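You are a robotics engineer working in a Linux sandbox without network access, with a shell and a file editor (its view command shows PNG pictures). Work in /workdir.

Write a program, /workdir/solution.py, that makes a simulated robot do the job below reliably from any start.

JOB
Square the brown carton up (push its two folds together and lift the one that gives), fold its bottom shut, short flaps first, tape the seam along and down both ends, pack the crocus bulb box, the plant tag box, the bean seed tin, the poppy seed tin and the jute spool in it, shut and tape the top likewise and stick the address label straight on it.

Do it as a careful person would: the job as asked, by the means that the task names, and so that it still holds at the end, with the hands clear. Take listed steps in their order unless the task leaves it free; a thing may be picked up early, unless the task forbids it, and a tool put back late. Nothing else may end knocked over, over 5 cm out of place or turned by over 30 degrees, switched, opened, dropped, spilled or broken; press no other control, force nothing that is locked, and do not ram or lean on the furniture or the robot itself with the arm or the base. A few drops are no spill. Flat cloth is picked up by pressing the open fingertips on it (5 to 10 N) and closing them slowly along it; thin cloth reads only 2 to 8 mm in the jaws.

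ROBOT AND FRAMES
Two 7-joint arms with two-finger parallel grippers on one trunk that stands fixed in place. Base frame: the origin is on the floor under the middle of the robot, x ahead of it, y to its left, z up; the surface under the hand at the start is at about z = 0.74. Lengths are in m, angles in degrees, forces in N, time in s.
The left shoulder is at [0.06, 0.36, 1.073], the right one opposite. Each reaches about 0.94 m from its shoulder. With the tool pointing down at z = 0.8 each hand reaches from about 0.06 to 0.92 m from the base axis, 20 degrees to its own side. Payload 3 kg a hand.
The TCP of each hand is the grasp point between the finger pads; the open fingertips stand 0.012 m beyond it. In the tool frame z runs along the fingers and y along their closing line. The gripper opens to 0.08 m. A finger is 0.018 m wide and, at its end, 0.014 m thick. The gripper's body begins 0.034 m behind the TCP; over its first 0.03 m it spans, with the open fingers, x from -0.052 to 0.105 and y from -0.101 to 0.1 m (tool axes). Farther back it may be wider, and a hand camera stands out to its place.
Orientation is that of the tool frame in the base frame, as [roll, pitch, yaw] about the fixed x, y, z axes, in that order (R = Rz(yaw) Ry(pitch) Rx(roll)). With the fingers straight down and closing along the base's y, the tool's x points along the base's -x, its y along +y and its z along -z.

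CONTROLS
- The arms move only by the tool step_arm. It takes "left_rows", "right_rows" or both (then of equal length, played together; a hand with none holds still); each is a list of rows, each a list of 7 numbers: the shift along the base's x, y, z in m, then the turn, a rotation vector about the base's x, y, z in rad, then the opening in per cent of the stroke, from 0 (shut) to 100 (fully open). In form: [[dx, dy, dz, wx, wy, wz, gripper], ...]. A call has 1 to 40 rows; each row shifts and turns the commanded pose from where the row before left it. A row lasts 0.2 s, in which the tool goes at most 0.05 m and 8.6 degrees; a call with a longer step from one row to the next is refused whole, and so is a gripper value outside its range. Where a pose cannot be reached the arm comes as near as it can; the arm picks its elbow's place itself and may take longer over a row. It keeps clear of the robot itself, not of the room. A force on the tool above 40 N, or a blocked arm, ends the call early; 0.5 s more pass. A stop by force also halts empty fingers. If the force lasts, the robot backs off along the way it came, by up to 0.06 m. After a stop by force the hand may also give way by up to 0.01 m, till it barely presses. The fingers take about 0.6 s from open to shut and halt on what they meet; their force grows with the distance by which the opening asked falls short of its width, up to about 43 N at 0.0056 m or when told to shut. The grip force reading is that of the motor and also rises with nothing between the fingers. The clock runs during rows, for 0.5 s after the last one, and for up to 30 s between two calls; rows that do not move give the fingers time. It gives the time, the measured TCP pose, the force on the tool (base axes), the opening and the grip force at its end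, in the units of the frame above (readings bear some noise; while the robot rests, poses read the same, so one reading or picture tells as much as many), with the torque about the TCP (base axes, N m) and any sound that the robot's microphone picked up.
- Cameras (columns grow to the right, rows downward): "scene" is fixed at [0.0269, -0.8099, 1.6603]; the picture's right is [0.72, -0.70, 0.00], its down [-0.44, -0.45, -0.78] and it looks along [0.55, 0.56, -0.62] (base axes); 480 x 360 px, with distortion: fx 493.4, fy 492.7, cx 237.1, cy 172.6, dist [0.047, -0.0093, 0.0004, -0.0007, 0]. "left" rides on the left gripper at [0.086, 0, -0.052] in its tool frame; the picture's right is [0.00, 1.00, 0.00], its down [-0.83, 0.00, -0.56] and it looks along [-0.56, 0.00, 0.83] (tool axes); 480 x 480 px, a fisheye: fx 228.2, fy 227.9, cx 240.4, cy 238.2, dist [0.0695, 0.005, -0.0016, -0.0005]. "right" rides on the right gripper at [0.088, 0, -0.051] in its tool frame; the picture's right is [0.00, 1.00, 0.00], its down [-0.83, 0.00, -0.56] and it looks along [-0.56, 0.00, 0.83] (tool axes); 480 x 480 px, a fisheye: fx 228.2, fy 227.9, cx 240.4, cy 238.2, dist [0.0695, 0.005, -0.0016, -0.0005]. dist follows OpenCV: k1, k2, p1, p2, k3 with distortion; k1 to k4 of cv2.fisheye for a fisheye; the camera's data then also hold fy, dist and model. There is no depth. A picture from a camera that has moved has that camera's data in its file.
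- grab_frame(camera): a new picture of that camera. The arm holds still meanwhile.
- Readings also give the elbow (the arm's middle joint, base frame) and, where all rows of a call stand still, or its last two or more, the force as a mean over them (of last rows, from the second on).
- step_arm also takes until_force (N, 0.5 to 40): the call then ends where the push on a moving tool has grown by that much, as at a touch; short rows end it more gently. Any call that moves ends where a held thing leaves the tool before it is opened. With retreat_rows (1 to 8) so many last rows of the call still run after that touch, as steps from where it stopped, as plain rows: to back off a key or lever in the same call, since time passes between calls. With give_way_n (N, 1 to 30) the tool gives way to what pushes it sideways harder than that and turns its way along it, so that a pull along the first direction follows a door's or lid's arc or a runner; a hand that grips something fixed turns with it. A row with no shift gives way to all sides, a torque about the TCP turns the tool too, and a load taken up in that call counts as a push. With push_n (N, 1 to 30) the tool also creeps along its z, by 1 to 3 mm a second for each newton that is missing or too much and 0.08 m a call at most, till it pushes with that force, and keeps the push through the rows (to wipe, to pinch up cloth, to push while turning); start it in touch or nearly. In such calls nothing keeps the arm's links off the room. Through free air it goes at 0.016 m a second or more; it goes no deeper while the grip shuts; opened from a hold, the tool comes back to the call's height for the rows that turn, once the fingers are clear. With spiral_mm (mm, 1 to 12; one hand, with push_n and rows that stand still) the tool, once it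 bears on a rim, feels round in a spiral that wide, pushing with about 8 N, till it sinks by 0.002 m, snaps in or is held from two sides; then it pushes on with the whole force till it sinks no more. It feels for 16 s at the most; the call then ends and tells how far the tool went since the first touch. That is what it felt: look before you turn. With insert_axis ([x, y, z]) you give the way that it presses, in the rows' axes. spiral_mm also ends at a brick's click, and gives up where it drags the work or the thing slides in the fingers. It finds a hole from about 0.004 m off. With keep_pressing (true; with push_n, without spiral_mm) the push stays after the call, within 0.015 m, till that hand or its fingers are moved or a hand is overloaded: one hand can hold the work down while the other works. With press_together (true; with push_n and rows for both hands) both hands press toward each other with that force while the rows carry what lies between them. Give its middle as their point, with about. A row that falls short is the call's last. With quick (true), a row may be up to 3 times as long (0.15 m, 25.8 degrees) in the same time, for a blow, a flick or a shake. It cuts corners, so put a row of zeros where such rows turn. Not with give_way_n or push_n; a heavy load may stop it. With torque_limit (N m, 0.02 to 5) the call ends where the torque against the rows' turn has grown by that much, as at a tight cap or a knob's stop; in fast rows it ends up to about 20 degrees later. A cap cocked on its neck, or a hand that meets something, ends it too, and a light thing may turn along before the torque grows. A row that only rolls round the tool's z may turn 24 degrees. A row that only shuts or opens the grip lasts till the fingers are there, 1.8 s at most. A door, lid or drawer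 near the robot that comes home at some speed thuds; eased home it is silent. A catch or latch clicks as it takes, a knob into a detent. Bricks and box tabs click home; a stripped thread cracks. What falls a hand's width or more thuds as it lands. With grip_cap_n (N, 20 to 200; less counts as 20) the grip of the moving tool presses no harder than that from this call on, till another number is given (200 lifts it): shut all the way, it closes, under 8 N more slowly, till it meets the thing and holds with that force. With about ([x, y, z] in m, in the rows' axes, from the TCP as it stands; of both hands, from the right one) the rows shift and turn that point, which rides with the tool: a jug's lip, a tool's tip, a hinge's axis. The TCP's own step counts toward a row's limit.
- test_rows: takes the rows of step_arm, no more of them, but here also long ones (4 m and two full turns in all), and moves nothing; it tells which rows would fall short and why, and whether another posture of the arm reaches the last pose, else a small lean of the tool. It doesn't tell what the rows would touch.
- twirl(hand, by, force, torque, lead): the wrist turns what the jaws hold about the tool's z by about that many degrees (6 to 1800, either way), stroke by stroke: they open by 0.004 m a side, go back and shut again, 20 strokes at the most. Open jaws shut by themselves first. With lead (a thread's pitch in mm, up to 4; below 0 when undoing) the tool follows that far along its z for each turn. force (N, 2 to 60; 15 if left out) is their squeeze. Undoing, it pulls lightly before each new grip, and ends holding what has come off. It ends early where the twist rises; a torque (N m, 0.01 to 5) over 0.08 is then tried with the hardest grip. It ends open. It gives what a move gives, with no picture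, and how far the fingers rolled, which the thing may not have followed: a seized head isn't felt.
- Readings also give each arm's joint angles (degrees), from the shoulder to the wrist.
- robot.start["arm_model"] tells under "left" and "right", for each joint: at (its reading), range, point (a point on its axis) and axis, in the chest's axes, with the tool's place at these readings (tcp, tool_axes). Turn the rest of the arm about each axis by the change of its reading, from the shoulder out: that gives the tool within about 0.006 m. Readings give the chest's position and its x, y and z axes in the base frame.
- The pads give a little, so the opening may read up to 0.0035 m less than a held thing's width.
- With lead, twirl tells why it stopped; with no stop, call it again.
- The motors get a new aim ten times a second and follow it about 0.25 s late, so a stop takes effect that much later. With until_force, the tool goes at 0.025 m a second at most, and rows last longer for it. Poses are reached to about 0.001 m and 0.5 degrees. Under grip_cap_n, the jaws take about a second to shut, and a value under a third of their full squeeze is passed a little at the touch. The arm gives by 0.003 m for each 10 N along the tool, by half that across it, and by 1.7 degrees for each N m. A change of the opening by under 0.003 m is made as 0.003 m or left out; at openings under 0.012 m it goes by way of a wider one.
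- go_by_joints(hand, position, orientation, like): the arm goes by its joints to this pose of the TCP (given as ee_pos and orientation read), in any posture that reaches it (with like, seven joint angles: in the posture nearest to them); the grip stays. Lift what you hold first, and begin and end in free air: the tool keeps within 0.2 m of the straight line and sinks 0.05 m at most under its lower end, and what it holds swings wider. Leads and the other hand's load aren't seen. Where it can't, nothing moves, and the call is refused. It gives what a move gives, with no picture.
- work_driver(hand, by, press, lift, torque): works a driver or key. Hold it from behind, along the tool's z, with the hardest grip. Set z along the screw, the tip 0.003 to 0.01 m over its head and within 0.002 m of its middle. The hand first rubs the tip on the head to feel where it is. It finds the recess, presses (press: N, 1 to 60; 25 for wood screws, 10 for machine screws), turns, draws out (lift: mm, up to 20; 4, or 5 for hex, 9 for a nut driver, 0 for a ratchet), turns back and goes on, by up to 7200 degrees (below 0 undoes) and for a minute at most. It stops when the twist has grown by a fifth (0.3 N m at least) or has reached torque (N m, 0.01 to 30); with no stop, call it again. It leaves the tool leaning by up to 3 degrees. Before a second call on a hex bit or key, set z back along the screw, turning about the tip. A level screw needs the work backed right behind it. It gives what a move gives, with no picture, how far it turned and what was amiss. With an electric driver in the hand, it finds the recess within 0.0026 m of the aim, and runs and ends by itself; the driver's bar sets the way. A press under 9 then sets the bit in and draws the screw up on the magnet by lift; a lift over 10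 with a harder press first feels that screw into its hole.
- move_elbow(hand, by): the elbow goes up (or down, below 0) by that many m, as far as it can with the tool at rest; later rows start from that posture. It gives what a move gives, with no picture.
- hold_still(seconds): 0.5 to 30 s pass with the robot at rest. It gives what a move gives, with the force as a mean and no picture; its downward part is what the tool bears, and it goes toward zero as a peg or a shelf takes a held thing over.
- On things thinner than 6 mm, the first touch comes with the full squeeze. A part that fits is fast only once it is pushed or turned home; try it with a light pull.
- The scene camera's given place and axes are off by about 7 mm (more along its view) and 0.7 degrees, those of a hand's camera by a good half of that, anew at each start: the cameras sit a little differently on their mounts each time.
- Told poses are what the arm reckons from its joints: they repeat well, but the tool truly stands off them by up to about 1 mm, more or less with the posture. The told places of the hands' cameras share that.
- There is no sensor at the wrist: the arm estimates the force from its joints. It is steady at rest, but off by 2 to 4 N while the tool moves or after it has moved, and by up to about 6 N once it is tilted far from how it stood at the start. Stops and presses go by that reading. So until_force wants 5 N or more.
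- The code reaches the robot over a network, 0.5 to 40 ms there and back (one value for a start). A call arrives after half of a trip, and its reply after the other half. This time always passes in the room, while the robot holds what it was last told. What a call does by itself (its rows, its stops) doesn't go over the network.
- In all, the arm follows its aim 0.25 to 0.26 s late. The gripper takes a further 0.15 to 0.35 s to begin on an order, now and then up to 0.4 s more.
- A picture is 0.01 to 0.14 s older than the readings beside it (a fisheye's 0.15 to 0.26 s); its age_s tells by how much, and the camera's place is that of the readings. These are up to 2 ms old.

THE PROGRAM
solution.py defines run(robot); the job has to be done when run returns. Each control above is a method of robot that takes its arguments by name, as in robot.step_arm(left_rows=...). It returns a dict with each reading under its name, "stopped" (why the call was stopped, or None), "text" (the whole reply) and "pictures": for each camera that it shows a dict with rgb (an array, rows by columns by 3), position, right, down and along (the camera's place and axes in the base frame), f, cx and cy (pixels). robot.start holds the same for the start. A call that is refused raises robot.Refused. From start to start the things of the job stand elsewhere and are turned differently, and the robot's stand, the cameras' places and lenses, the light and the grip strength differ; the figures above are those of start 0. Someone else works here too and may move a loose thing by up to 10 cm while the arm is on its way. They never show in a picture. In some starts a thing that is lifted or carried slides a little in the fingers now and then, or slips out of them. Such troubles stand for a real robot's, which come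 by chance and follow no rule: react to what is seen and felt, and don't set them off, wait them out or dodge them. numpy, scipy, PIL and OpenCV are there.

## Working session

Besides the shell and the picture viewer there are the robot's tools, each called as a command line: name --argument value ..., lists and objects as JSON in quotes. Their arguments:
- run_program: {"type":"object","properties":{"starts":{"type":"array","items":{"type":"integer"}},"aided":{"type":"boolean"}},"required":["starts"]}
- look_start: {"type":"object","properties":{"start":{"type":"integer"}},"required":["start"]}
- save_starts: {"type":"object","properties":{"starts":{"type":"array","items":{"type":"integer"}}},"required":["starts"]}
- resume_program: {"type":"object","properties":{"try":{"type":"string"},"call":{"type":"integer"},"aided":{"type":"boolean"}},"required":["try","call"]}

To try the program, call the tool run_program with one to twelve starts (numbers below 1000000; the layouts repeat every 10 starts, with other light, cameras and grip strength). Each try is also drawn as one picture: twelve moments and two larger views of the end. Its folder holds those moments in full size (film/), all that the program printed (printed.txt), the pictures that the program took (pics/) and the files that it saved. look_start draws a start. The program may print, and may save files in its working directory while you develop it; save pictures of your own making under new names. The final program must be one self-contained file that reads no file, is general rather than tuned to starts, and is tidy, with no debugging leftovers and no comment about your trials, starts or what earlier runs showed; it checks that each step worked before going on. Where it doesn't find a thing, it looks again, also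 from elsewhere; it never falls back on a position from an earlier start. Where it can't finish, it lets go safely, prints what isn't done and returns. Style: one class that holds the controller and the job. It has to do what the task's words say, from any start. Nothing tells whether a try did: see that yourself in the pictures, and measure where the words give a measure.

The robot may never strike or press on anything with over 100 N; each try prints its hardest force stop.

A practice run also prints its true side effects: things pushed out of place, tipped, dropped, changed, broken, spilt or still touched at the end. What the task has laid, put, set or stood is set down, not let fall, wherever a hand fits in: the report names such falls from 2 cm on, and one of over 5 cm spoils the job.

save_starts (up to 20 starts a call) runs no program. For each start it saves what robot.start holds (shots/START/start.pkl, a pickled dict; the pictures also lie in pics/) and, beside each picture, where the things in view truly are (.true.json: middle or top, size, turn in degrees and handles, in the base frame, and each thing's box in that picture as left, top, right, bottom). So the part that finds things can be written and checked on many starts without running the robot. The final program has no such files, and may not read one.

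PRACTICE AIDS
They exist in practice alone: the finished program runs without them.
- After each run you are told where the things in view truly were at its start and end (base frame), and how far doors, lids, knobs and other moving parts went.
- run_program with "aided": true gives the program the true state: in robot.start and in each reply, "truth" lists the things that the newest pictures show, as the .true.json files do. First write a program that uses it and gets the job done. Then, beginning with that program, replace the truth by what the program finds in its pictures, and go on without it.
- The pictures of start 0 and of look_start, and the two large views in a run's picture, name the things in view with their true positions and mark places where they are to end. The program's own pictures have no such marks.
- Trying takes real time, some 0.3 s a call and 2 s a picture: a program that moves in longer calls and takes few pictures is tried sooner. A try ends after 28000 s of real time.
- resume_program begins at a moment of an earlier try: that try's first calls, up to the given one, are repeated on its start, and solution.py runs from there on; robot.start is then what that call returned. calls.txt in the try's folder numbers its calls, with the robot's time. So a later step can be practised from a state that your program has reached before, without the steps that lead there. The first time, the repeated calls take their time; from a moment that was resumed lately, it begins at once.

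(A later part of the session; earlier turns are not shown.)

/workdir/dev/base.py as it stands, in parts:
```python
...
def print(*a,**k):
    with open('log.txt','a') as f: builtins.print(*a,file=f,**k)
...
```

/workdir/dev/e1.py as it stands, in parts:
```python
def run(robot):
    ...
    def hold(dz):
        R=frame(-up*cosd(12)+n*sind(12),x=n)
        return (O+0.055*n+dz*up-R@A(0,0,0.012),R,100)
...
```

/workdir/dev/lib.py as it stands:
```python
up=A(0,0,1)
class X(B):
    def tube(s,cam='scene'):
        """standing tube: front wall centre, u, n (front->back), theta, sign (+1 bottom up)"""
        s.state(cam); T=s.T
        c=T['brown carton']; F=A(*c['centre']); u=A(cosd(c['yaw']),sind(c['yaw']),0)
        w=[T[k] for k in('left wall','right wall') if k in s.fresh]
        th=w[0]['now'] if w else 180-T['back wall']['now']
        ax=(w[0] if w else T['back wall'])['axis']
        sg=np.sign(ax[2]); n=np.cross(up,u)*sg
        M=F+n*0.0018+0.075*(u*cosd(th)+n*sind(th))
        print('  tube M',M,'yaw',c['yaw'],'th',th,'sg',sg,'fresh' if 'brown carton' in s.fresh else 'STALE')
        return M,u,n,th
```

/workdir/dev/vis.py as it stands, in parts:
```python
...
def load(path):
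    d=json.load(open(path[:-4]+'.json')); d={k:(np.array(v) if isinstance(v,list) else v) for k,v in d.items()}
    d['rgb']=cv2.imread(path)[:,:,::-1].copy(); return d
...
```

```bash
cd /workdir; cat dev/vis.py dev/kin.py; ls runs; ls dev v
```

```text
import numpy as np, cv2, json, sys, glob, os
def load(path):
    d=json.load(open(path[:-4]+'.json')); d={k:(np.array(v) if isinstance(v,list) else v) for k,v in d.items()}
    d['rgb']=cv2.imread(path)[:,:,::-1].copy(); return d
def proj(c,P):
    P=np.asarray(P,float); Q=P-c['position']
    x,y,z=Q@c['right'],Q@c['down'],Q@c['along']
    k=c['dist']
    if c['model']=='fisheye':
        r=np.hypot(x,y); t=np.arctan2(r,z); t2=t*t
        s=t*(1+t2*(k[0]+t2*(k[1]+t2*(k[2]+t2*k[3]))))/np.maximum(r,1e-12)
        u,v=x*s,y*s
    else:
        a,b=x/z,y/z; r2=a*a+b*b; f=1+r2*(k[0]+r2*(k[1]+r2*k[4]))
        u=a*f+2*k[2]*a*b+k[3]*(r2+2*a*a); v=b*f+k[2]*(r2+2*b*b)+2*k[3]*a*b
    return np.stack([c['f']*u+c['cx'],c['fy']*v+c['cy']],-1)
def ray(c,uv):
    uv=np.asarray(uv,float); a=(uv[...,0]-c['cx'])/c['f']; b=(uv[...,1]-c['cy'])/c['fy']; k=c['dist']
    if c['model']=='fisheye':
        d=np.hypot(a,b); t=d.copy()
        for _ in range(20):
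            t2=t*t; t=d/(1+t2*(k[0]+t2*(k[1]+t2*(k[2]+t2*k[3]))))
        s=np.sin(t)/np.maximum(d,1e-12); x,y,z=a*s,b*s,np.cos(t)
    else:
        x,y=a.copy(),b.copy()
        for _ in range(20):
            r2=x*x+y*y; f=1+r2*(k[0]+r2*(k[1]+r2*k[4]))
            x,y=(a-2*k[2]*x*y-k[3]*(r2+2*x*x))/f,(b-k[2]*(r2+2*y*y)-2*k[3]*x*y)/f
        z=np.ones_like(x)
    return x[...,None]*c['right']+y[...,None]*c['down']+z[...,None]*c['along']
def onz(c,uv,z):
    d=ray(c,uv); return c['position']+d*((z-c['position'][2])/d[...,2])[...,None]
def ortho(c,o,ex,ey,w,h,res):
    X,Y=np.meshgrid((np.arange(round(w/res))+.5)*res-w/2,(np.arange(round(h/res))+.5)*res-h/2)
    P=np.array(o)+X[...,None]*np.array(ex,float)+Y[...,None]*np.array(ey,float)
    uv=proj(c,P).astype(np.float32)
    return cv2.remap(c['rgb'],uv[...,0],uv[...,1],cv2.INTER_CUBIC)
def save(n,im,s=1):
    if s!=1: im=cv2.resize(im,None,fx=s,fy=s,interpolation=cv2.INTER_CUBIC if s>1 else cv2.INTER_AREA)
    cv2.imwrite('/workdir/v/'+n+'.png',np.ascontiguousarray(im[:,:,::-1]))
def montage(ims,cols):
    H=max(i.shape[0] for i in ims); W=max(i.shape[1] for i in ims)
    rows=(len(ims)+cols-1)//cols; m=np.zeros((rows*H,cols*W,3),np.uint8)
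    for k,i in enumerate(ims):
        m[k//cols*H:k//cols*H+i.shape[0],k%cols*W:k%cols*W+i.shape[1]]=i
    return m
def grid(im,x0,y0,res,step):
    im=im.copy();H,W=im.shape[:2]
    for x in np.arange(-1.5,1.5,step):
        u=int((x-x0)/res+W/2)
        if 0<=u<W: im[::3,u]=(0,255,255); cv2.putText(im,'%d'%round(x*1000),(u+2,12),0,0.45,(255,255,0),1)
    for y in np.arange(-1.5,1.5,step):
        v=int(-(y-y0)/res+H/2)
        if 0<=v<H: im[v,::3]=(0,255,255); cv2.putText(im,'%d'%round(y*1000),(2,v-2),0,0.45,(255,255,0),1)
    return im
if __name__=='__main__':
    # vis.py run cols scale [filter...]
    run=sorted(glob.glob('/workdir/runs/%s*'%sys.argv[1]))[-1] if sys.argv[1]!='last' else sorted(glob.glob('/workdir/runs/*'),key=os.path.getmtime)[-1]
    fs=[f for f in sorted(glob.glob(run+'/pics/*.png')) if not os.path.basename(f).startswith('000')]
    if len(sys.argv)>4: fs=eval('fs[%s]'%sys.argv[4])
    ims=[]
    for f in fs:
        im=cv2.imread(f)[:,:,::-1].copy(); cv2.putText(im,os.path.basename(f)[:-4],(4,14),0,0.5,(255,255,0),1); ims.append(im)
    print(run,[os.path.basename(f)[:-4] for f in fs])
    save('m',montage(ims,int(sys.argv[2])),float(sys.argv[3]))
import numpy as np, pickle
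from scipy.spatial.transform import Rotation as Rot
S=pickle.load(open('/workdir/shots/0/start.pkl','rb'))
def rod(a,t):
    K=np.array([[0,-a[2],a[1]],[a[2],0,-a[0]],[-a[1],a[0],0]]); return np.eye(3)+np.sin(t)*K+(1-np.cos(t))*K@K
class Arm:
    def __init__(s,h,S=S):
        m=S['arm_model'][h]; c=np.array(S['chest position'])
        s.at=np.radians(m['at']); s.rng=np.radians(m['range']); s.pt=np.array(m['point'])+c
        s.ax=np.array(m['axis']); s.ax/=np.linalg.norm(s.ax,axis=1)[:,None]
        s.tcp=np.array(m['tcp'])+c; s.R=Rot.from_matrix(np.array(m['tool_axes']).T).as_matrix()
    def fk(s,q):
        R=np.eye(3); t=np.zeros(3); P=[];Ax=[]
        for i in range(7):
            P.append(R@s.pt[i]+t); Ax.append(R@s.ax[i])
            Q=rod(s.ax[i],q[i]-s.at[i]); t=t+R@(s.pt[i]-Q@s.pt[i]); R=R@Q
        return R@s.tcp+t,R@s.R,np.array(P),np.array(Ax)
    def ik(s,p,R,q,pull=0.05,it=60,pref=None):
        q=np.array(q,float); mid=s.rng.mean(1) if pref is None else pref; half=(s.rng[:,1]-s.rng[:,0])/2
        for k in range(it):
            t,Q,P,Ax=s.fk(q); e=np.r_[p-t,0.3*Rot.from_matrix(R@Q.T).as_rotvec()]
            J=np.vstack([np.cross(Ax,t-P).T,0.3*Ax.T])
            Ji=J.T@np.linalg.inv(J@J.T+1e-4*np.eye(6))
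            g=-((q-s.rng.mean(1))/half)**5/half
            dq=Ji@e+(pull if k<it*0.7 else 0)*(np.eye(7)-np.linalg.pinv(J)@J)@g
            dq*=min(1,0.2/(np.abs(dq).max()+1e-12)); q=np.clip(q+dq,s.rng[:,0],s.rng[:,1])
            if pull==0 and np.linalg.norm(e)<1e-5: break
        return q,np.linalg.norm(e)
    def sols(s,p,R,n=30,seed=0):
        rg=np.random.default_rng(seed); out=[]
        for _ in range(n):
            q,e=s.ik(p,R,s.at+rg.normal(size=7)*[.5,.3,.5,.3,1.5,.7,1.5],pull=1.0,it=100)
            if e<1e-3:
                m=np.degrees(np.minimum(q-s.rng[:,0],s.rng[:,1]-q).min())
                if not any(np.abs(np.degrees(q)-o[1]).max()<35 for o in out): out.append((round(m),np.round(np.degrees(q)).astype(int),np.round(s.fk(q)[2][3],2)))
        return sorted(out,key=lambda x:-x[0])
if __name__=='__main__':
    a=Arm('right')
    print(a.fk(np.radians([21, 7, -2, 123, 72, 56, -119]))[:2])
    print(a.fk(np.radians([-6, 40, -2, 113, 2, 27, -105]))[:2])
    import sys; sys.path.insert(0,'/workdir/dev')
    from base import frame,A,cosd,sind
    for y,z,phi in [(-0.25,1.05,100),(-0.1,1.1,80),(0.15,1.0,35),(0.1,0.95,55)]:
        R=frame([1,0,0],x=[0,cosd(phi),sind(phi)])
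        print(y,z,phi)
        for o in a.sols(A(0.65,y,z),R): print('   ',o)
002_start9
003_start0
004_start0
005_start0
006_start6
007_start6
008_start6
009_start6
010_start6
011_start6
012_start6
013_start6
014_start6
015_start6
016_start6
017_start6
018_start6
019_start6
020_start6
021_start6
022_start6
023_start6
024_start6
025_start6
dev:
base.py
e1.py
k1.py
kin.py
lib.py
vis.py

v:
a.png
all_left.png
all_right.png
all_scene.png
b.png
m.png
r0.png
s0.png
```

```bash
cd /workdir; cat runs/025_start6/log.txt; ls runs/025_start6/pics runs/023_start6/pics; python3 dev/vis.py 025 2 1.5
```

```text
  S: bb=-33 bw=91 fb=-33 lb=59 lt=0 lw=88 rb=59 rw=88 [('brown ', [0.636, -0.244, 0.866], -16.0, 90)]
  tube M [ 0.6585 -0.1706  0.866 ] yaw -16.0 th 88.9 sg 1.0 fresh
l t 153.3 [0.5497 0.05   1.0805] e [-0.3 -0.   0.5] 0.2 F [-2.0, 0.1, 0.0] w 0.0 [9, 5, 24, 111, -2, 64, 34]
r t 153.3 [ 0.6795 -0.3499  1.0803] e [-0.5  0.1  0.3] 0.0 F [-0.6, 2.1, 0.4] w 0.0 [-40, 28, 50, 88, -16, 85, -152]
   !! ['left hand out of reach, approached as far as the arm can: row 16 (row 16: the arm is stretched; short by 0.011 m and 5.0 degrees)']
   ABORT None
  S: bb=-33 bt=1 bw=91 fb=-33 lb=59 lw=88 rb=59 rw=88 [('brown ', [0.636, -0.244, 0.866], -16.0, 90)]
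runs/023_start6/pics:
156_scene.json
156_scene.png
157_scene.json
157_scene.png
161_scene.json
161_scene.png
163_scene.json
163_scene.png
165_scene.json
165_scene.png
167_scene.json
167_scene.png
169_scene.json
169_scene.png
171_scene.json
171_scene.png
173_scene.json
173_scene.png
175_scene.json
175_scene.png
176_left.json
176_left.png

runs/025_start6/pics:
180_left.json
180_left.png
181_scene.json
181_scene.png
184_scene.json
184_scene.png
/workdir/runs/025_start6 ['180_left', '181_scene', '184_scene']
```

View /workdir/v/m.png

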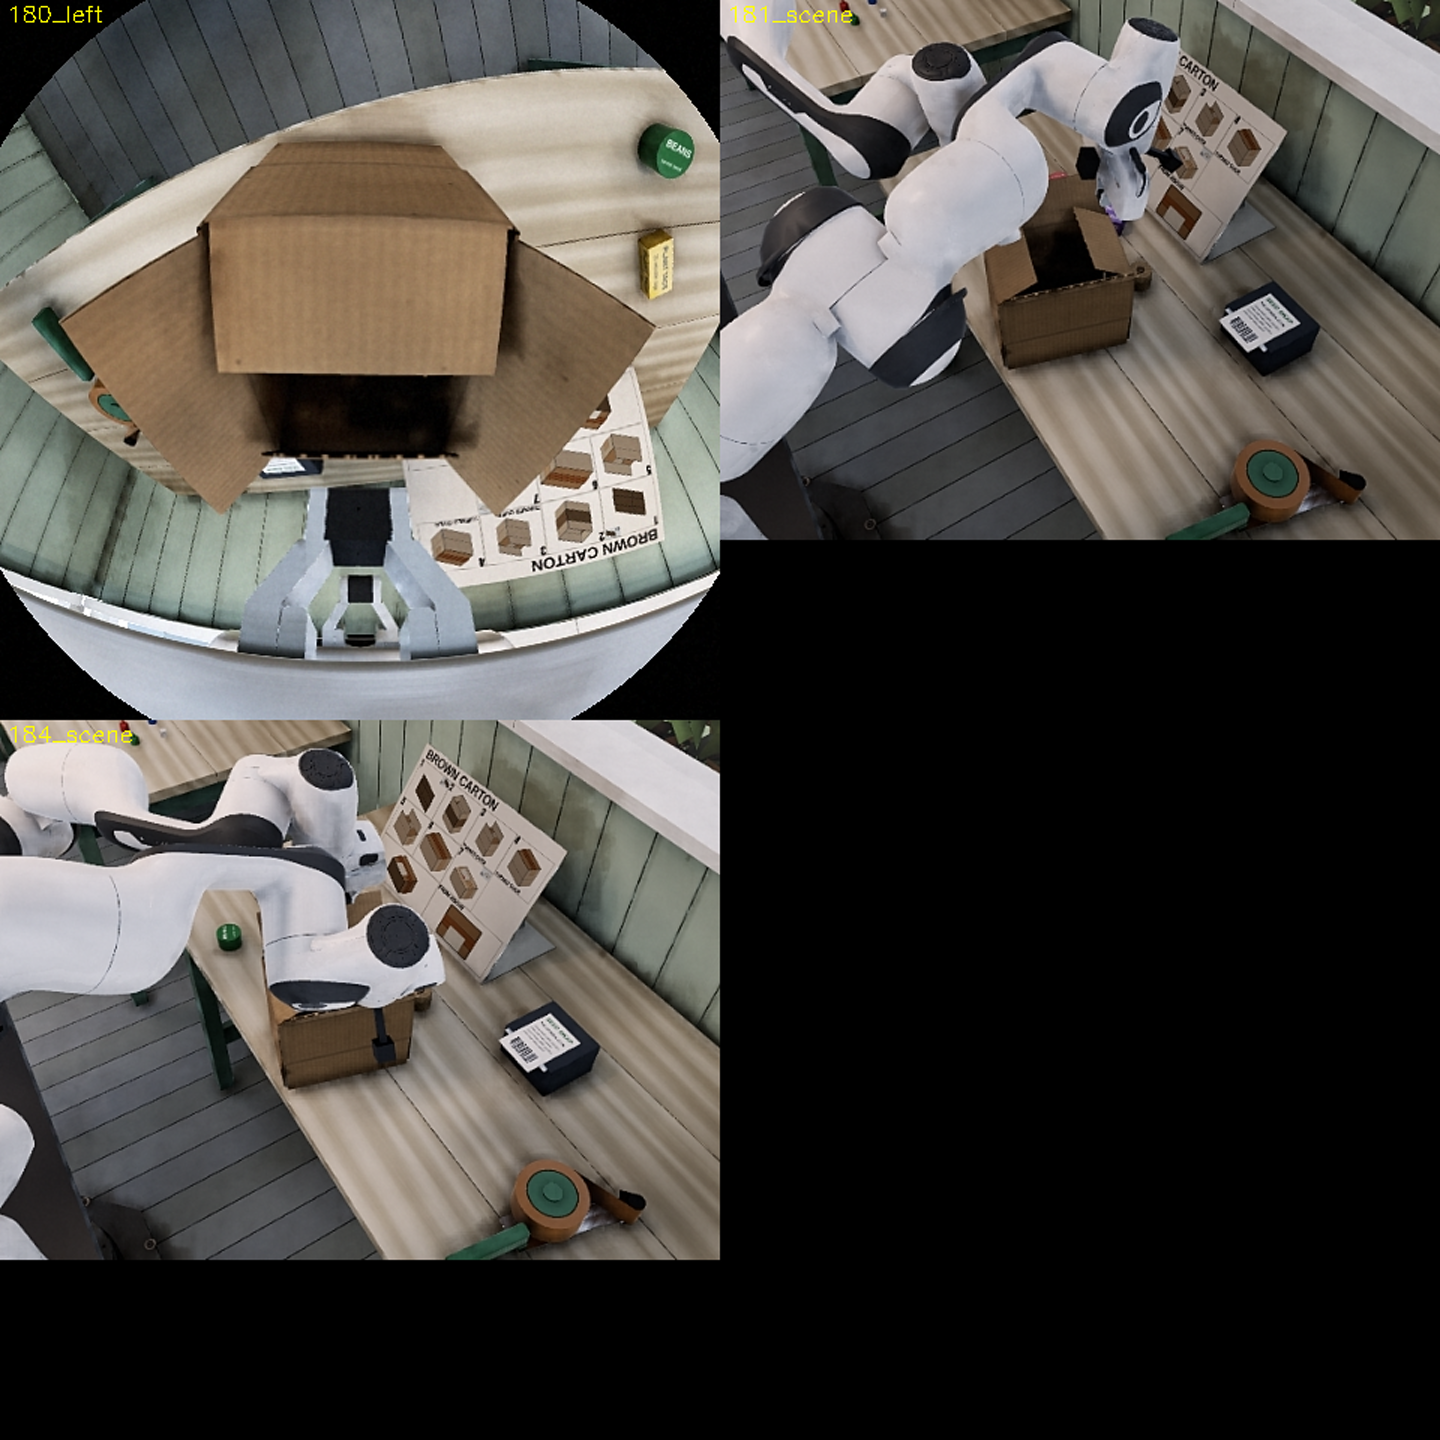

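View /workdir/start0/pics/000_scene.png

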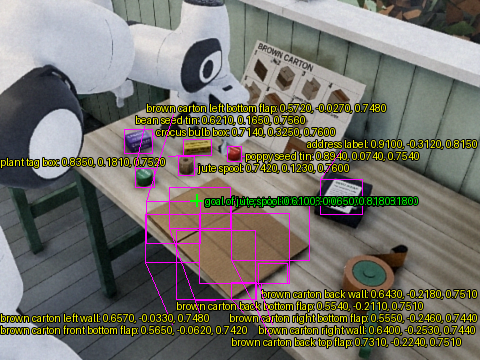

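```bash
cd /workdir; sed -i 's/R=frame(-up\*cosd(12)+n\*sind(12),x=n)/R=frame(-up,x=n)/' dev/e1.py; cat dev/base.py dev/lib.py dev/e1.py > solution.py
```

```text
(no output)
```

resume_program --try "023_start6" --call 145 --aided true

```text
start 6: the program ran to its end; ended at 180 s after 24 calls; force stops 0; side effects: seed carton back bottom is still touched; seed carton front bottom is still touched; picture: runs/026_start6/film.png
truly, at the start (base frame, m): brown carton middle [0.626, -0.173, 0.742], turned -84.0 degrees; crocus bulb box middle [0.869, -0.008, 0.76], turned -49.0 degrees; brown carton inside top [0.582, -0.178, 0.818], turned -84.0 degrees; plant tag box middle [0.745, 0.189, 0.752], turned 18.0 degrees; bean seed tin middle [0.597, 0.163, 0.756], turned 68.0 degrees; poppy seed tin middle [0.841, 0.138, 0.754], turned 164.0 degrees; jute spool middle [0.836, -0.171, 0.76], turned 46.0 degrees; address label middle [0.922, -0.396, 0.815], turned -90.0 degrees; brown carton back bottom flap middle [0.554, -0.332, 0.751], turned to 0.0 degrees (shut 90.0, open 0.0); brown carton front bottom flap middle [0.538, -0.183, 0.742], turned to 0.0 degrees (shut 90.0, open 0.0); brown carton left bottom flap middle [0.538, -0.147, 0.748], turned to 0.0 degrees (shut 90.0, open 0.0); brown carton back wall middle [0.642, -0.322, 0.751], turned to 178.0 degrees (shut 90.0, open 0.0); brown carton left top flap middle [0.707, -0.129, 0.748], turned to 0.0 degrees (shut 90.0, open 0.0); brown carton left wall middle [0.622, -0.138, 0.748], turned to 2.0 degrees (shut 90.0, open 0.0); brown carton right wall middle [0.646, -0.357, 0.744], turned to 2.0 degrees (shut 90.0, open 0.0); brown carton front top flap middle [0.714, -0.163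, 0.742], turned to 0.0 degrees (shut 90.0, open 0.0)
truly, at the end (base frame, m): brown carton middle [0.636, -0.24, 0.866], turned -16.0 degrees; crocus bulb box middle [0.869, -0.008, 0.76], turned -49.0 degrees; brown carton inside top [0.657, -0.166, 0.911], turned -16.0 degrees; jute spool middle [0.836, -0.171, 0.76], turned 46.0 degrees; address label middle [0.922, -0.396, 0.815], turned -90.0 degrees; brown carton front bottom flap middle [0.647, -0.203, 0.917], turned to 90.3 degrees (shut 90.0, open 0.0); brown carton back bottom flap middle [0.672, -0.13, 0.918], turned to 88.7 degrees (shut 90.0, open 0.0); brown carton right bottom flap middle [0.73, -0.186, 0.913], turned to 90.0 degrees (shut 90.0, open 0.0); brown carton left bottom flap middle [0.588, -0.147, 0.913], turned to 90.0 degrees (shut 90.0, open 0.0); brown carton back wall middle [0.682, -0.093, 0.866], turned to 91.6 degrees (shut 90.0, open 0.0); brown carton left wall middle [0.552, -0.136, 0.866], turned to 88.5 degrees (shut 90.0, open 0.0); brown carton front top flap middle [0.637, -0.239, 0.778], turned to 2.1 degrees (shut 90.0, open 0.0); brown carton back top flap middle [0.682, -0.094, 0.778], turned to 1.2 degrees (shut 90.0, open 0.0); brown carton right top flap middle [0.767, -0.197, 0.782], turned to 0.0 degrees (shut 90.0, open 0.0); brown carton left top flap middle [0.552, -0.136, 0.782], turned to -0.1 degrees (shut 90.0, open 0.0); label feeder middle [0.948, -0.396, 0.777], turned -90.0 degrees
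truly, parts that move: brown carton back bottom flap turns from 90 (shut) to 0 (open) degrees: 0 at the start, -33 to 88.7 on the way, 88.7 at the end; brown carton front bottom flap turns from 90 (shut) to 0 (open) degrees: 0 at the start, -33.3 to 90.3 on the way, 90.3 at the end; brown carton left bottom flap turns from 90 (shut) to 0 (open) degrees: 0 at the start, 0 to 91 on the way, 90 at the end; brown carton back wall turns from 90 (shut) to 0 (open) degrees: 178 at the start, 91.1 to 178 on the way, 91.6 at the end; brown carton left top flap turns from 90 (shut) to 0 (open) degrees: 0 at the start, -0.1 to 0 on the way, -0.1 at the end; brown carton left wall turns from 90 (shut) to 0 (open) degrees: 2 at the start, 2 to 88.9 on the way, 88.5 at the end; brown carton right wall turns from 90 (shut) to 0 (open) degrees: 2 at the start, 2 to 88.9 on the way, 88.5 at the end; brown carton front top flap turns from 90 (shut) to 0 (open) degrees: 0 at the start, 0 to 2.1 on the way, 2.1 at the end
```

```bash
cd /workdir; cut -c1-170 runs/026_start6/log.txt; tail -5 runs/026_start6/calls.txt; python3 dev/vis.py 026 3 1.0 ' -6:'
```

```text
  S: bb=-33 bw=91 fb=-33 lb=59 lt=0 lw=88 rb=59 rw=88 [('brown ', [0.636, -0.244, 0.866], -16.0, 90)]
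  tube M [ 0.6585 -0.1706  0.866 ] yaw -16.0 th 88.9 sg 1.0 fresh
l t 153.3 [0.5497 0.05   1.0805] e [-0.3 -0.   0.5] 0.2 F [-2.0, 0.1, 0.0] w 0.0 [9, 5, 24, 111, -2, 64, 34]
r t 153.3 [ 0.6795 -0.3499  1.0803] e [-0.5  0.1  0.3] 0.0 F [-0.6, 2.1, 0.4] w 0.0 [-40, 28, 50, 88, -16, 85, -152]
l t 157.1 [ 0.673  -0.118   1.0303] e [-0.7 -0.3  1.3] 0.2 F [0.4, -1.6, 3.0] w 0.08 [23, 55, 33, 46, -26, 85, -60]
r t 157.1 [ 0.619  -0.3071  1.0401] e [-0.7 -1.   0.1] 0.4 F [0.3, 2.2, 1.8] w 0.0559 [-50, 2, 48, 125, 36, 51, -97]
l t 158.4 [ 0.6733 -0.1175  0.975 ] e [-0.4  0.2  1. ] 0.3 F [-1.4, -1.3, 1.5] w 0.08 [21, 55, 32, 54, -27, 77, -58]
r t 158.4 [ 0.6182 -0.306   0.9599] e [-1.5  0.1 -0.1] 0.2 F [0.2, 1.9, 0.9] w 0.0559 [-49, 13, 50, 129, 31, 39, -98]
l t 159.7 [ 0.6734 -0.1177  0.95  ] e [-0.3  0.   1. ] 0.3 F [-1.5, -1.3, 3.5] w 0.0798 [21, 56, 32, 56, -27, 74, -58]
  S: bb=-33 bw=91 fb=-33 ft=0 lb=72 lw=88 rb=72 rw=88 [('brown ', [0.635, -0.243, 0.866], -16.0, 90)]
l t 160.9 [ 0.6734 -0.1183  0.9264] e [-0.3 -0.6  1.4] 0.3 F [-1.3, -0.4, 4.6] w 0.0798 [21, 57, 31, 57, -28, 72, -57]
  S: bb=-33 bw=91 fb=-33 lb=90 lw=88 rb=90 rt=0 rw=88 [('brown ', [0.635, -0.243, 0.866], -16.0, 90)]
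r t 163.3 [ 0.6327 -0.2606  0.9869] e [-0.4 -1.3 -0.5] 0.3 F [-0.7, -1.5, 1.7] w 0.0559 [-44, 13, 50, 126, 29, 39, -91]
  S: bb=-33 bw=91 fb=-3 lb=91 lw=88 rb=90 rt=0 rw=88 [('brown ', [0.635, -0.243, 0.869], -16.0, 91)]
r t 165.2 [ 0.64   -0.2327  0.9854] e [-1.  -1.1 -0. ] 0.3 F [-1.2, -0.8, 2.0] w 0.0559 [-41, 15, 50, 124, 27, 37, -87]
  S: bb=-33 bw=91 fb=23 lb=90 lw=88 rb=90 rt=0 rw=88 [('brown ', [0.635, -0.243, 0.868], -16.0, 90)]
r t 167.2 [ 0.6476 -0.2096  0.971 ] e [-0.4 -2.2  1.2] 0.3 F [-1.4, -3.0, 2.8] w 0.0559 [-37, 19, 49, 123, 24, 34, -84]
  S: bb=-33 bw=91 fb=45 lb=90 lw=88 rb=90 rt=0 rw=88 [('brown ', [0.637, -0.24, 0.867], -16.0, 90)]
l t 169.0 [ 0.6726 -0.1176  1.0291] e [-1.1  0.1  0.1] 0.3 F [-0.5, -1.5, 1.4] w 0.08 [24, 54, 31, 46, -25, 84, -60]
  S: bb=-33 bw=91 fb=44 ft=0 lb=87 lw=88 rb=85 rw=88 [('brown ', [0.637, -0.238, 0.866], -16.0, 90)]
r t 171.5 [ 0.6526 -0.1912  0.9337] e [-0.2 -0.4  3.3] 0.2 F [-0.1, 1.2, 9.6] w 0.0559 [-32, 24, 46, 122, 20, 28, -82]
  S: bb=-33 bw=91 fb=90 ft=0 lb=89 lw=88 rb=89 rw=88 [('brown ', [0.637, -0.238, 0.866], -16.0, 90)]
l t 173.5 [ 0.6963 -0.0355  0.9609] e [-1.1 -0.4  0.9] 0.2 F [-1.0, 0.3, 1.9] w 0.0559 [-7, 51, 48, 80, -7, 55, -77]
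l t 177.0 [ 0.6703 -0.1282  0.9749] e [-0.   1.3  1. ] 0.2 F [1.3, 3.7, 1.2] w 0.0559 [4, 54, 46, 72, -8, 55, -70]
  S: bb=46 bw=91 fb=90 ft=1 lb=89 lw=88 rb=89 rw=88 [('brown ', [0.636, -0.24, 0.866], -16.0, 90)]
l t 179.6 [ 0.6644 -0.15    0.9354] e [0.1 0.4 5. ] 0.2 F [-1.7, 4.7, 7.7] w 0.0559 [7, 58, 44, 70, -9, 52, -70]
  S: bb=88 bw=91 fb=90 ft=2 lb=90 lw=88 rb=90 rw=88 [('brown ', [0.636, -0.24, 0.866], -16.0, 90)]
  S: bb=88 bt=1 bw=91 fb=90 ft=2 lb=90 lw=88 rb=90 rw=88 [('brown ', [0.636, -0.24, 0.866], -16.0, 90)]
165 177.0 s step_arm
166 177.1 s grab_frame
167 179.6 s step_arm
168 179.6 s grab_frame
169 179.7 s grab_frame
/workdir/runs/026_start6 ['195_scene', '197_scene', '199_scene', '202_scene', '204_scene', '205_left']
```

View /workdir/v/m.png

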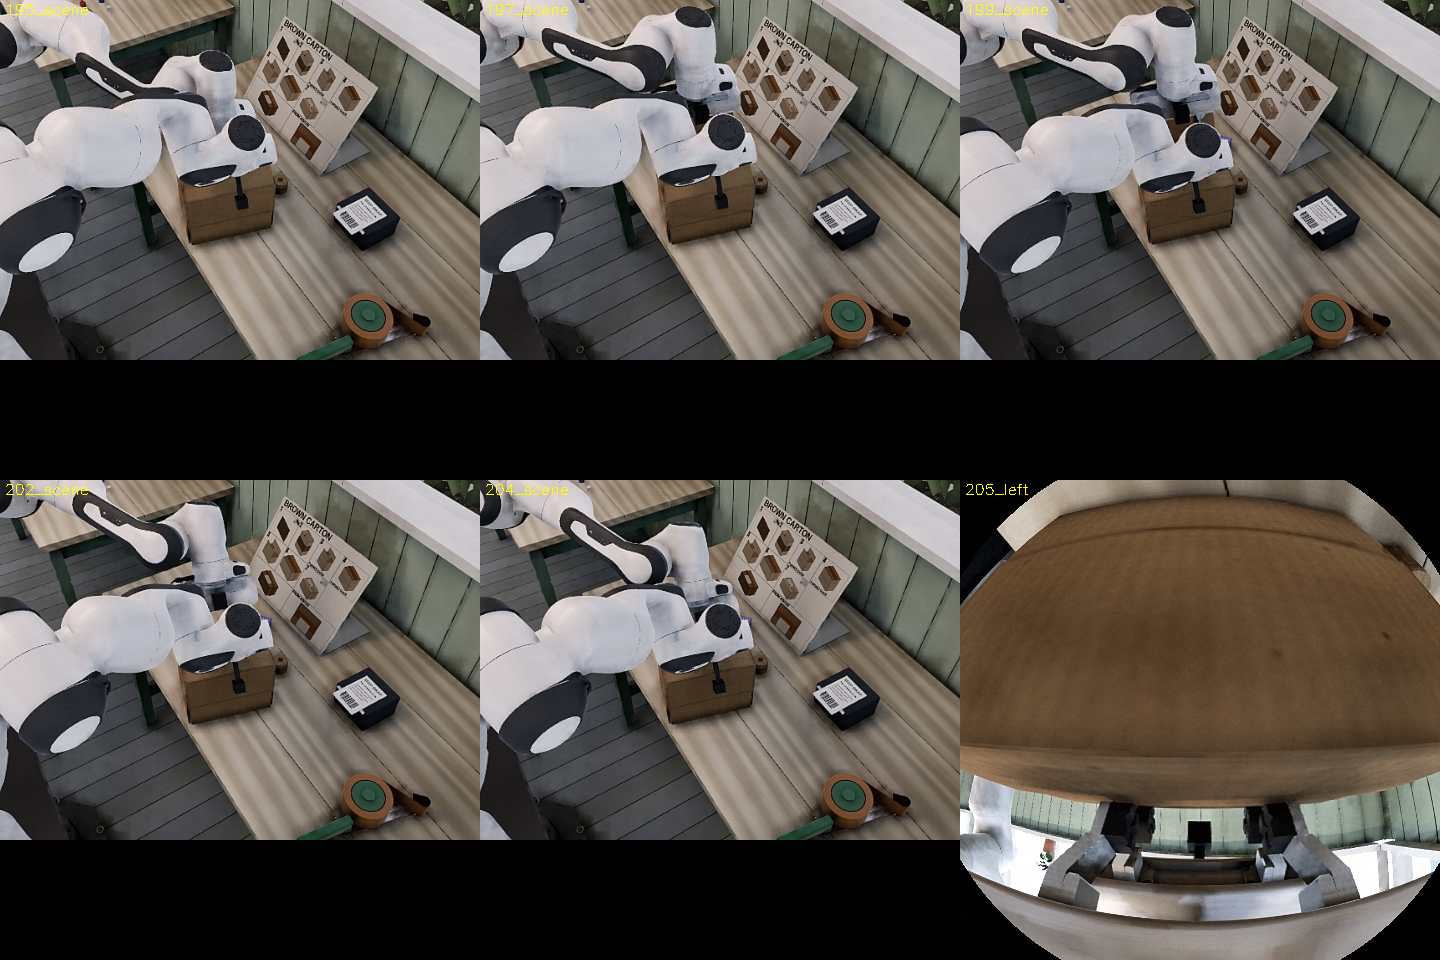

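```bash
cd /workdir
python3 - <<'E'
import json,glob
for k in (6,0):
  for f in sorted(glob.glob('shots/%d/pics/*scene.true.json'%k)):
    for t in json.load(open(f))['things']:
        if 'carton' not in t['name']: print(t)
E
ls runs/011_start6 runs/014_start6; cat runs/014_start6/log.txt | cut -c1-200 | tail -20
```

```text
{'name': 'crocus bulb box', 'centre': [0.869, -0.008, 0.76], 'size': [0.07, 0.05, 0.04], 'yaw': -49.0, 'tilt': 0, 'foot_top_z': [0.74, 0.78], 'box': [245, 133, 271, 158]}
{'name': 'plant tag box', 'centre': [0.745, 0.189, 0.752], 'size': [0.085, 0.036, 0.024], 'yaw': 18.0, 'tilt': 0, 'foot_top_z': [0.74, 0.764], 'box': [179, 113, 205, 136]}
{'name': 'bean seed tin', 'centre': [0.597, 0.163, 0.756], 'size': [0.05, 0.05, 0.032], 'yaw': 68.0, 'tilt': 0, 'foot_top_z': [0.74, 0.772]}
{'name': 'poppy seed tin', 'centre': [0.841, 0.138, 0.754], 'size': [0.044, 0.044, 0.028], 'yaw': 164.0, 'tilt': 0, 'foot_top_z': [0.74, 0.768], 'box': [219, 114, 233, 130]}
{'name': 'jute spool', 'centre': [0.836, -0.171, 0.76], 'size': [0.044, 0.044, 0.04], 'yaw': 46.0, 'tilt': 0, 'foot_top_z': [0.74, 0.78], 'box': [271, 174, 288, 194]}
{'name': 'address label', 'centre': [0.922, -0.396, 0.815], 'size': [0.076, 0.114, 0.0], 'yaw': -90.0, 'tilt': 0, 'foot_top_z': [0.814, 0.816], 'box': [332, 196, 387, 235]}
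{'name': 'crocus bulb box', 'centre': [0.714, 0.325, 0.76], 'size': [0.07, 0.05, 0.04], 'yaw': -13.0, 'tilt': 0, 'foot_top_z': [0.74, 0.78], 'box': [124, 129, 152, 153]}
{'name': 'plant tag box', 'centre': [0.835, 0.181, 0.752], 'size': [0.085, 0.036, 0.024], 'yaw': -32.0, 'tilt': 0, 'foot_top_z': [0.74, 0.764], 'box': [183, 139, 211, 155]}
{'name': 'bean seed tin', 'centre': [0.621, 0.165, 0.756], 'size': [0.05, 0.05, 0.032], 'yaw': -88.0, 'tilt': 0, 'foot_top_z': [0.74, 0.772], 'box': [135, 168, 154, 187]}
{'name': 'poppy seed tin', 'centre': [0.894, 0.074, 0.754], 'size': [0.044, 0.044, 0.028], 'yaw': -84.0, 'tilt': 0, 'foot_top_z': [0.74, 0.768], 'box': [227, 146, 241, 161]}
{'name': 'jute spool', 'centre': [0.742, 0.123, 0.76], 'size': [0.044, 0.044, 0.04], 'yaw': 45.0, 'tilt': 0, 'foot_top_z': [0.74, 0.78], 'box': [178, 156, 194, 175]}
{'name': 'address label', 'centre': [0.91, -0.312, 0.815], 'size': [0.076, 0.114, 0.0], 'yaw': -73.0, 'tilt': 0, 'foot_top_z': [0.814, 0.816], 'box': [320, 179, 362, 214]}
runs/011_start6:
calls.txt
film
film.png
log.txt
pics
printed.txt
solution.py

runs/014_start6:
calls.txt
film
film.png
log.txt
pics
printed.txt
solution.py
r t 25.1 [ 0.5346 -0.1485  0.944 ] e [-0.3  0.7 -0.8] 0.3 F [0.7, 3.0, -5.1] w 0.0221 [-11, 25, 12, 128, 82, 89, -17]
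     roller [ 0.641  -0.1346  0.7898] tq [-0.25, 0.25, -0.04] ff 39.1
r t 28.2 [ 0.5354 -0.1476  0.9097] e [0.5 1.6 2.9] 2.1 F [-1.2, 3.5, 5.4] w 0.0219 [-11, 30, 11, 126, 81, 88, -22]
     roller [ 0.6479 -0.1331  0.76  ] tq [-0.21, -0.8, -0.13] ff 38.9
  S: bb=0 bt=0 bw=178 fb=0 ft=0 lb=0 lt=0 lw=2 [('brown ', [0.626, -0.173, 0.742], -84.0, 0), ('green ', [0.576, -0.141, 0.895], 6.0, 90)]
r t 30.0 [ 0.5058 -0.1512  0.9098] e [0.8 1.1 3. ] 2.2 F [1.5, 2.2, 4.0] w 0.0219 [-11, 28, 11, 131, 81, 88, -25]
     roller [ 0.6185 -0.1366  0.7603] tq [0.02, -0.81, -0.17] ff 39.1
  S: bb=0 bt=0 bw=178 fb=0 ft=0 lb=0 lt=0 lw=2 [('brown ', [0.626, -0.173, 0.742], -84.0, 0), ('green ', [0.547, -0.145, 0.895], 6.0, 90)]
r t 31.8 [ 0.475  -0.1541  0.9096] e [-0.2  1.3  2.8] 2.2 F [2.1, 2.4, 4.7] w 0.0219 [-12, 25, 11, 137, 81, 88, -28]
     roller [ 0.5877 -0.1395  0.7601] tq [0.14, -0.67, 0.17] ff 38.7
  S: bb=0 bt=0 bw=178 fb=0 ft=0 lb=0 lt=0 lw=2 [('brown ', [0.626, -0.173, 0.742], -84.0, 0), ('green ', [0.516, -0.148, 0.895], 6.0, 90)]
r t 34.0 [ 0.4347 -0.1577  0.9095] e [-0.7  1.9  2.7] 2.2 F [0.6, 3.4, 4.8] w 0.0219 [-12, 21, 11, 144, 81, 89, -31]
     roller [ 0.5474 -0.1429  0.76  ] tq [-0.16, -0.95, 0.01] ff 38.9
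  S: bb=0 bt=0 bw=178 fb=0 ft=0 lb=0 lt=0 lw=2 [('brown ', [0.626, -0.173, 0.742], -84.0, 0), ('green ', [0.476, -0.152, 0.895], 6.0, 90)]
r t 36.1 [ 0.4345 -0.1587  0.9442] e [-0.9  0.9 -0.6] 0.3 F [1.2, 2.6, -5.3] w 0.0221 [-13, 15, 12, 146, 82, 90, -25]
     roller [ 0.5414 -0.1447  0.7904] tq [-0.25, 0.31, -0.14] ff 38.9
  S: bb=0 bt=0 bw=178 fb=0 ft=0 lb=0 lt=0 lw=2 [('brown ', [0.626, -0.173, 0.742], -84.0, 0), ('green ', [0.475, -0.152, 0.928], 6.0, 90)]
r t 37.7 [ 0.3949 -0.1626  1.0143] e [-0.7  1.2 -0.5] 0.3 F [1.3, 2.3, -4.4] w 0.0221 [-14, -3, 11, 155, 83, 95, -18]
     roller [ 0.5018 -0.1486  0.8605] tq [-0.12, 0.32, -0.17] ff 39.0
  S: bb=0 bt=0 bw=178 fb=0 ft=0 lb=0 lt=0 lw=2 [('brown ', [0.626, -0.173, 0.742], -84.0, 0), ('green ', [0.435, -0.157, 0.998], 6.0, 90)]
```

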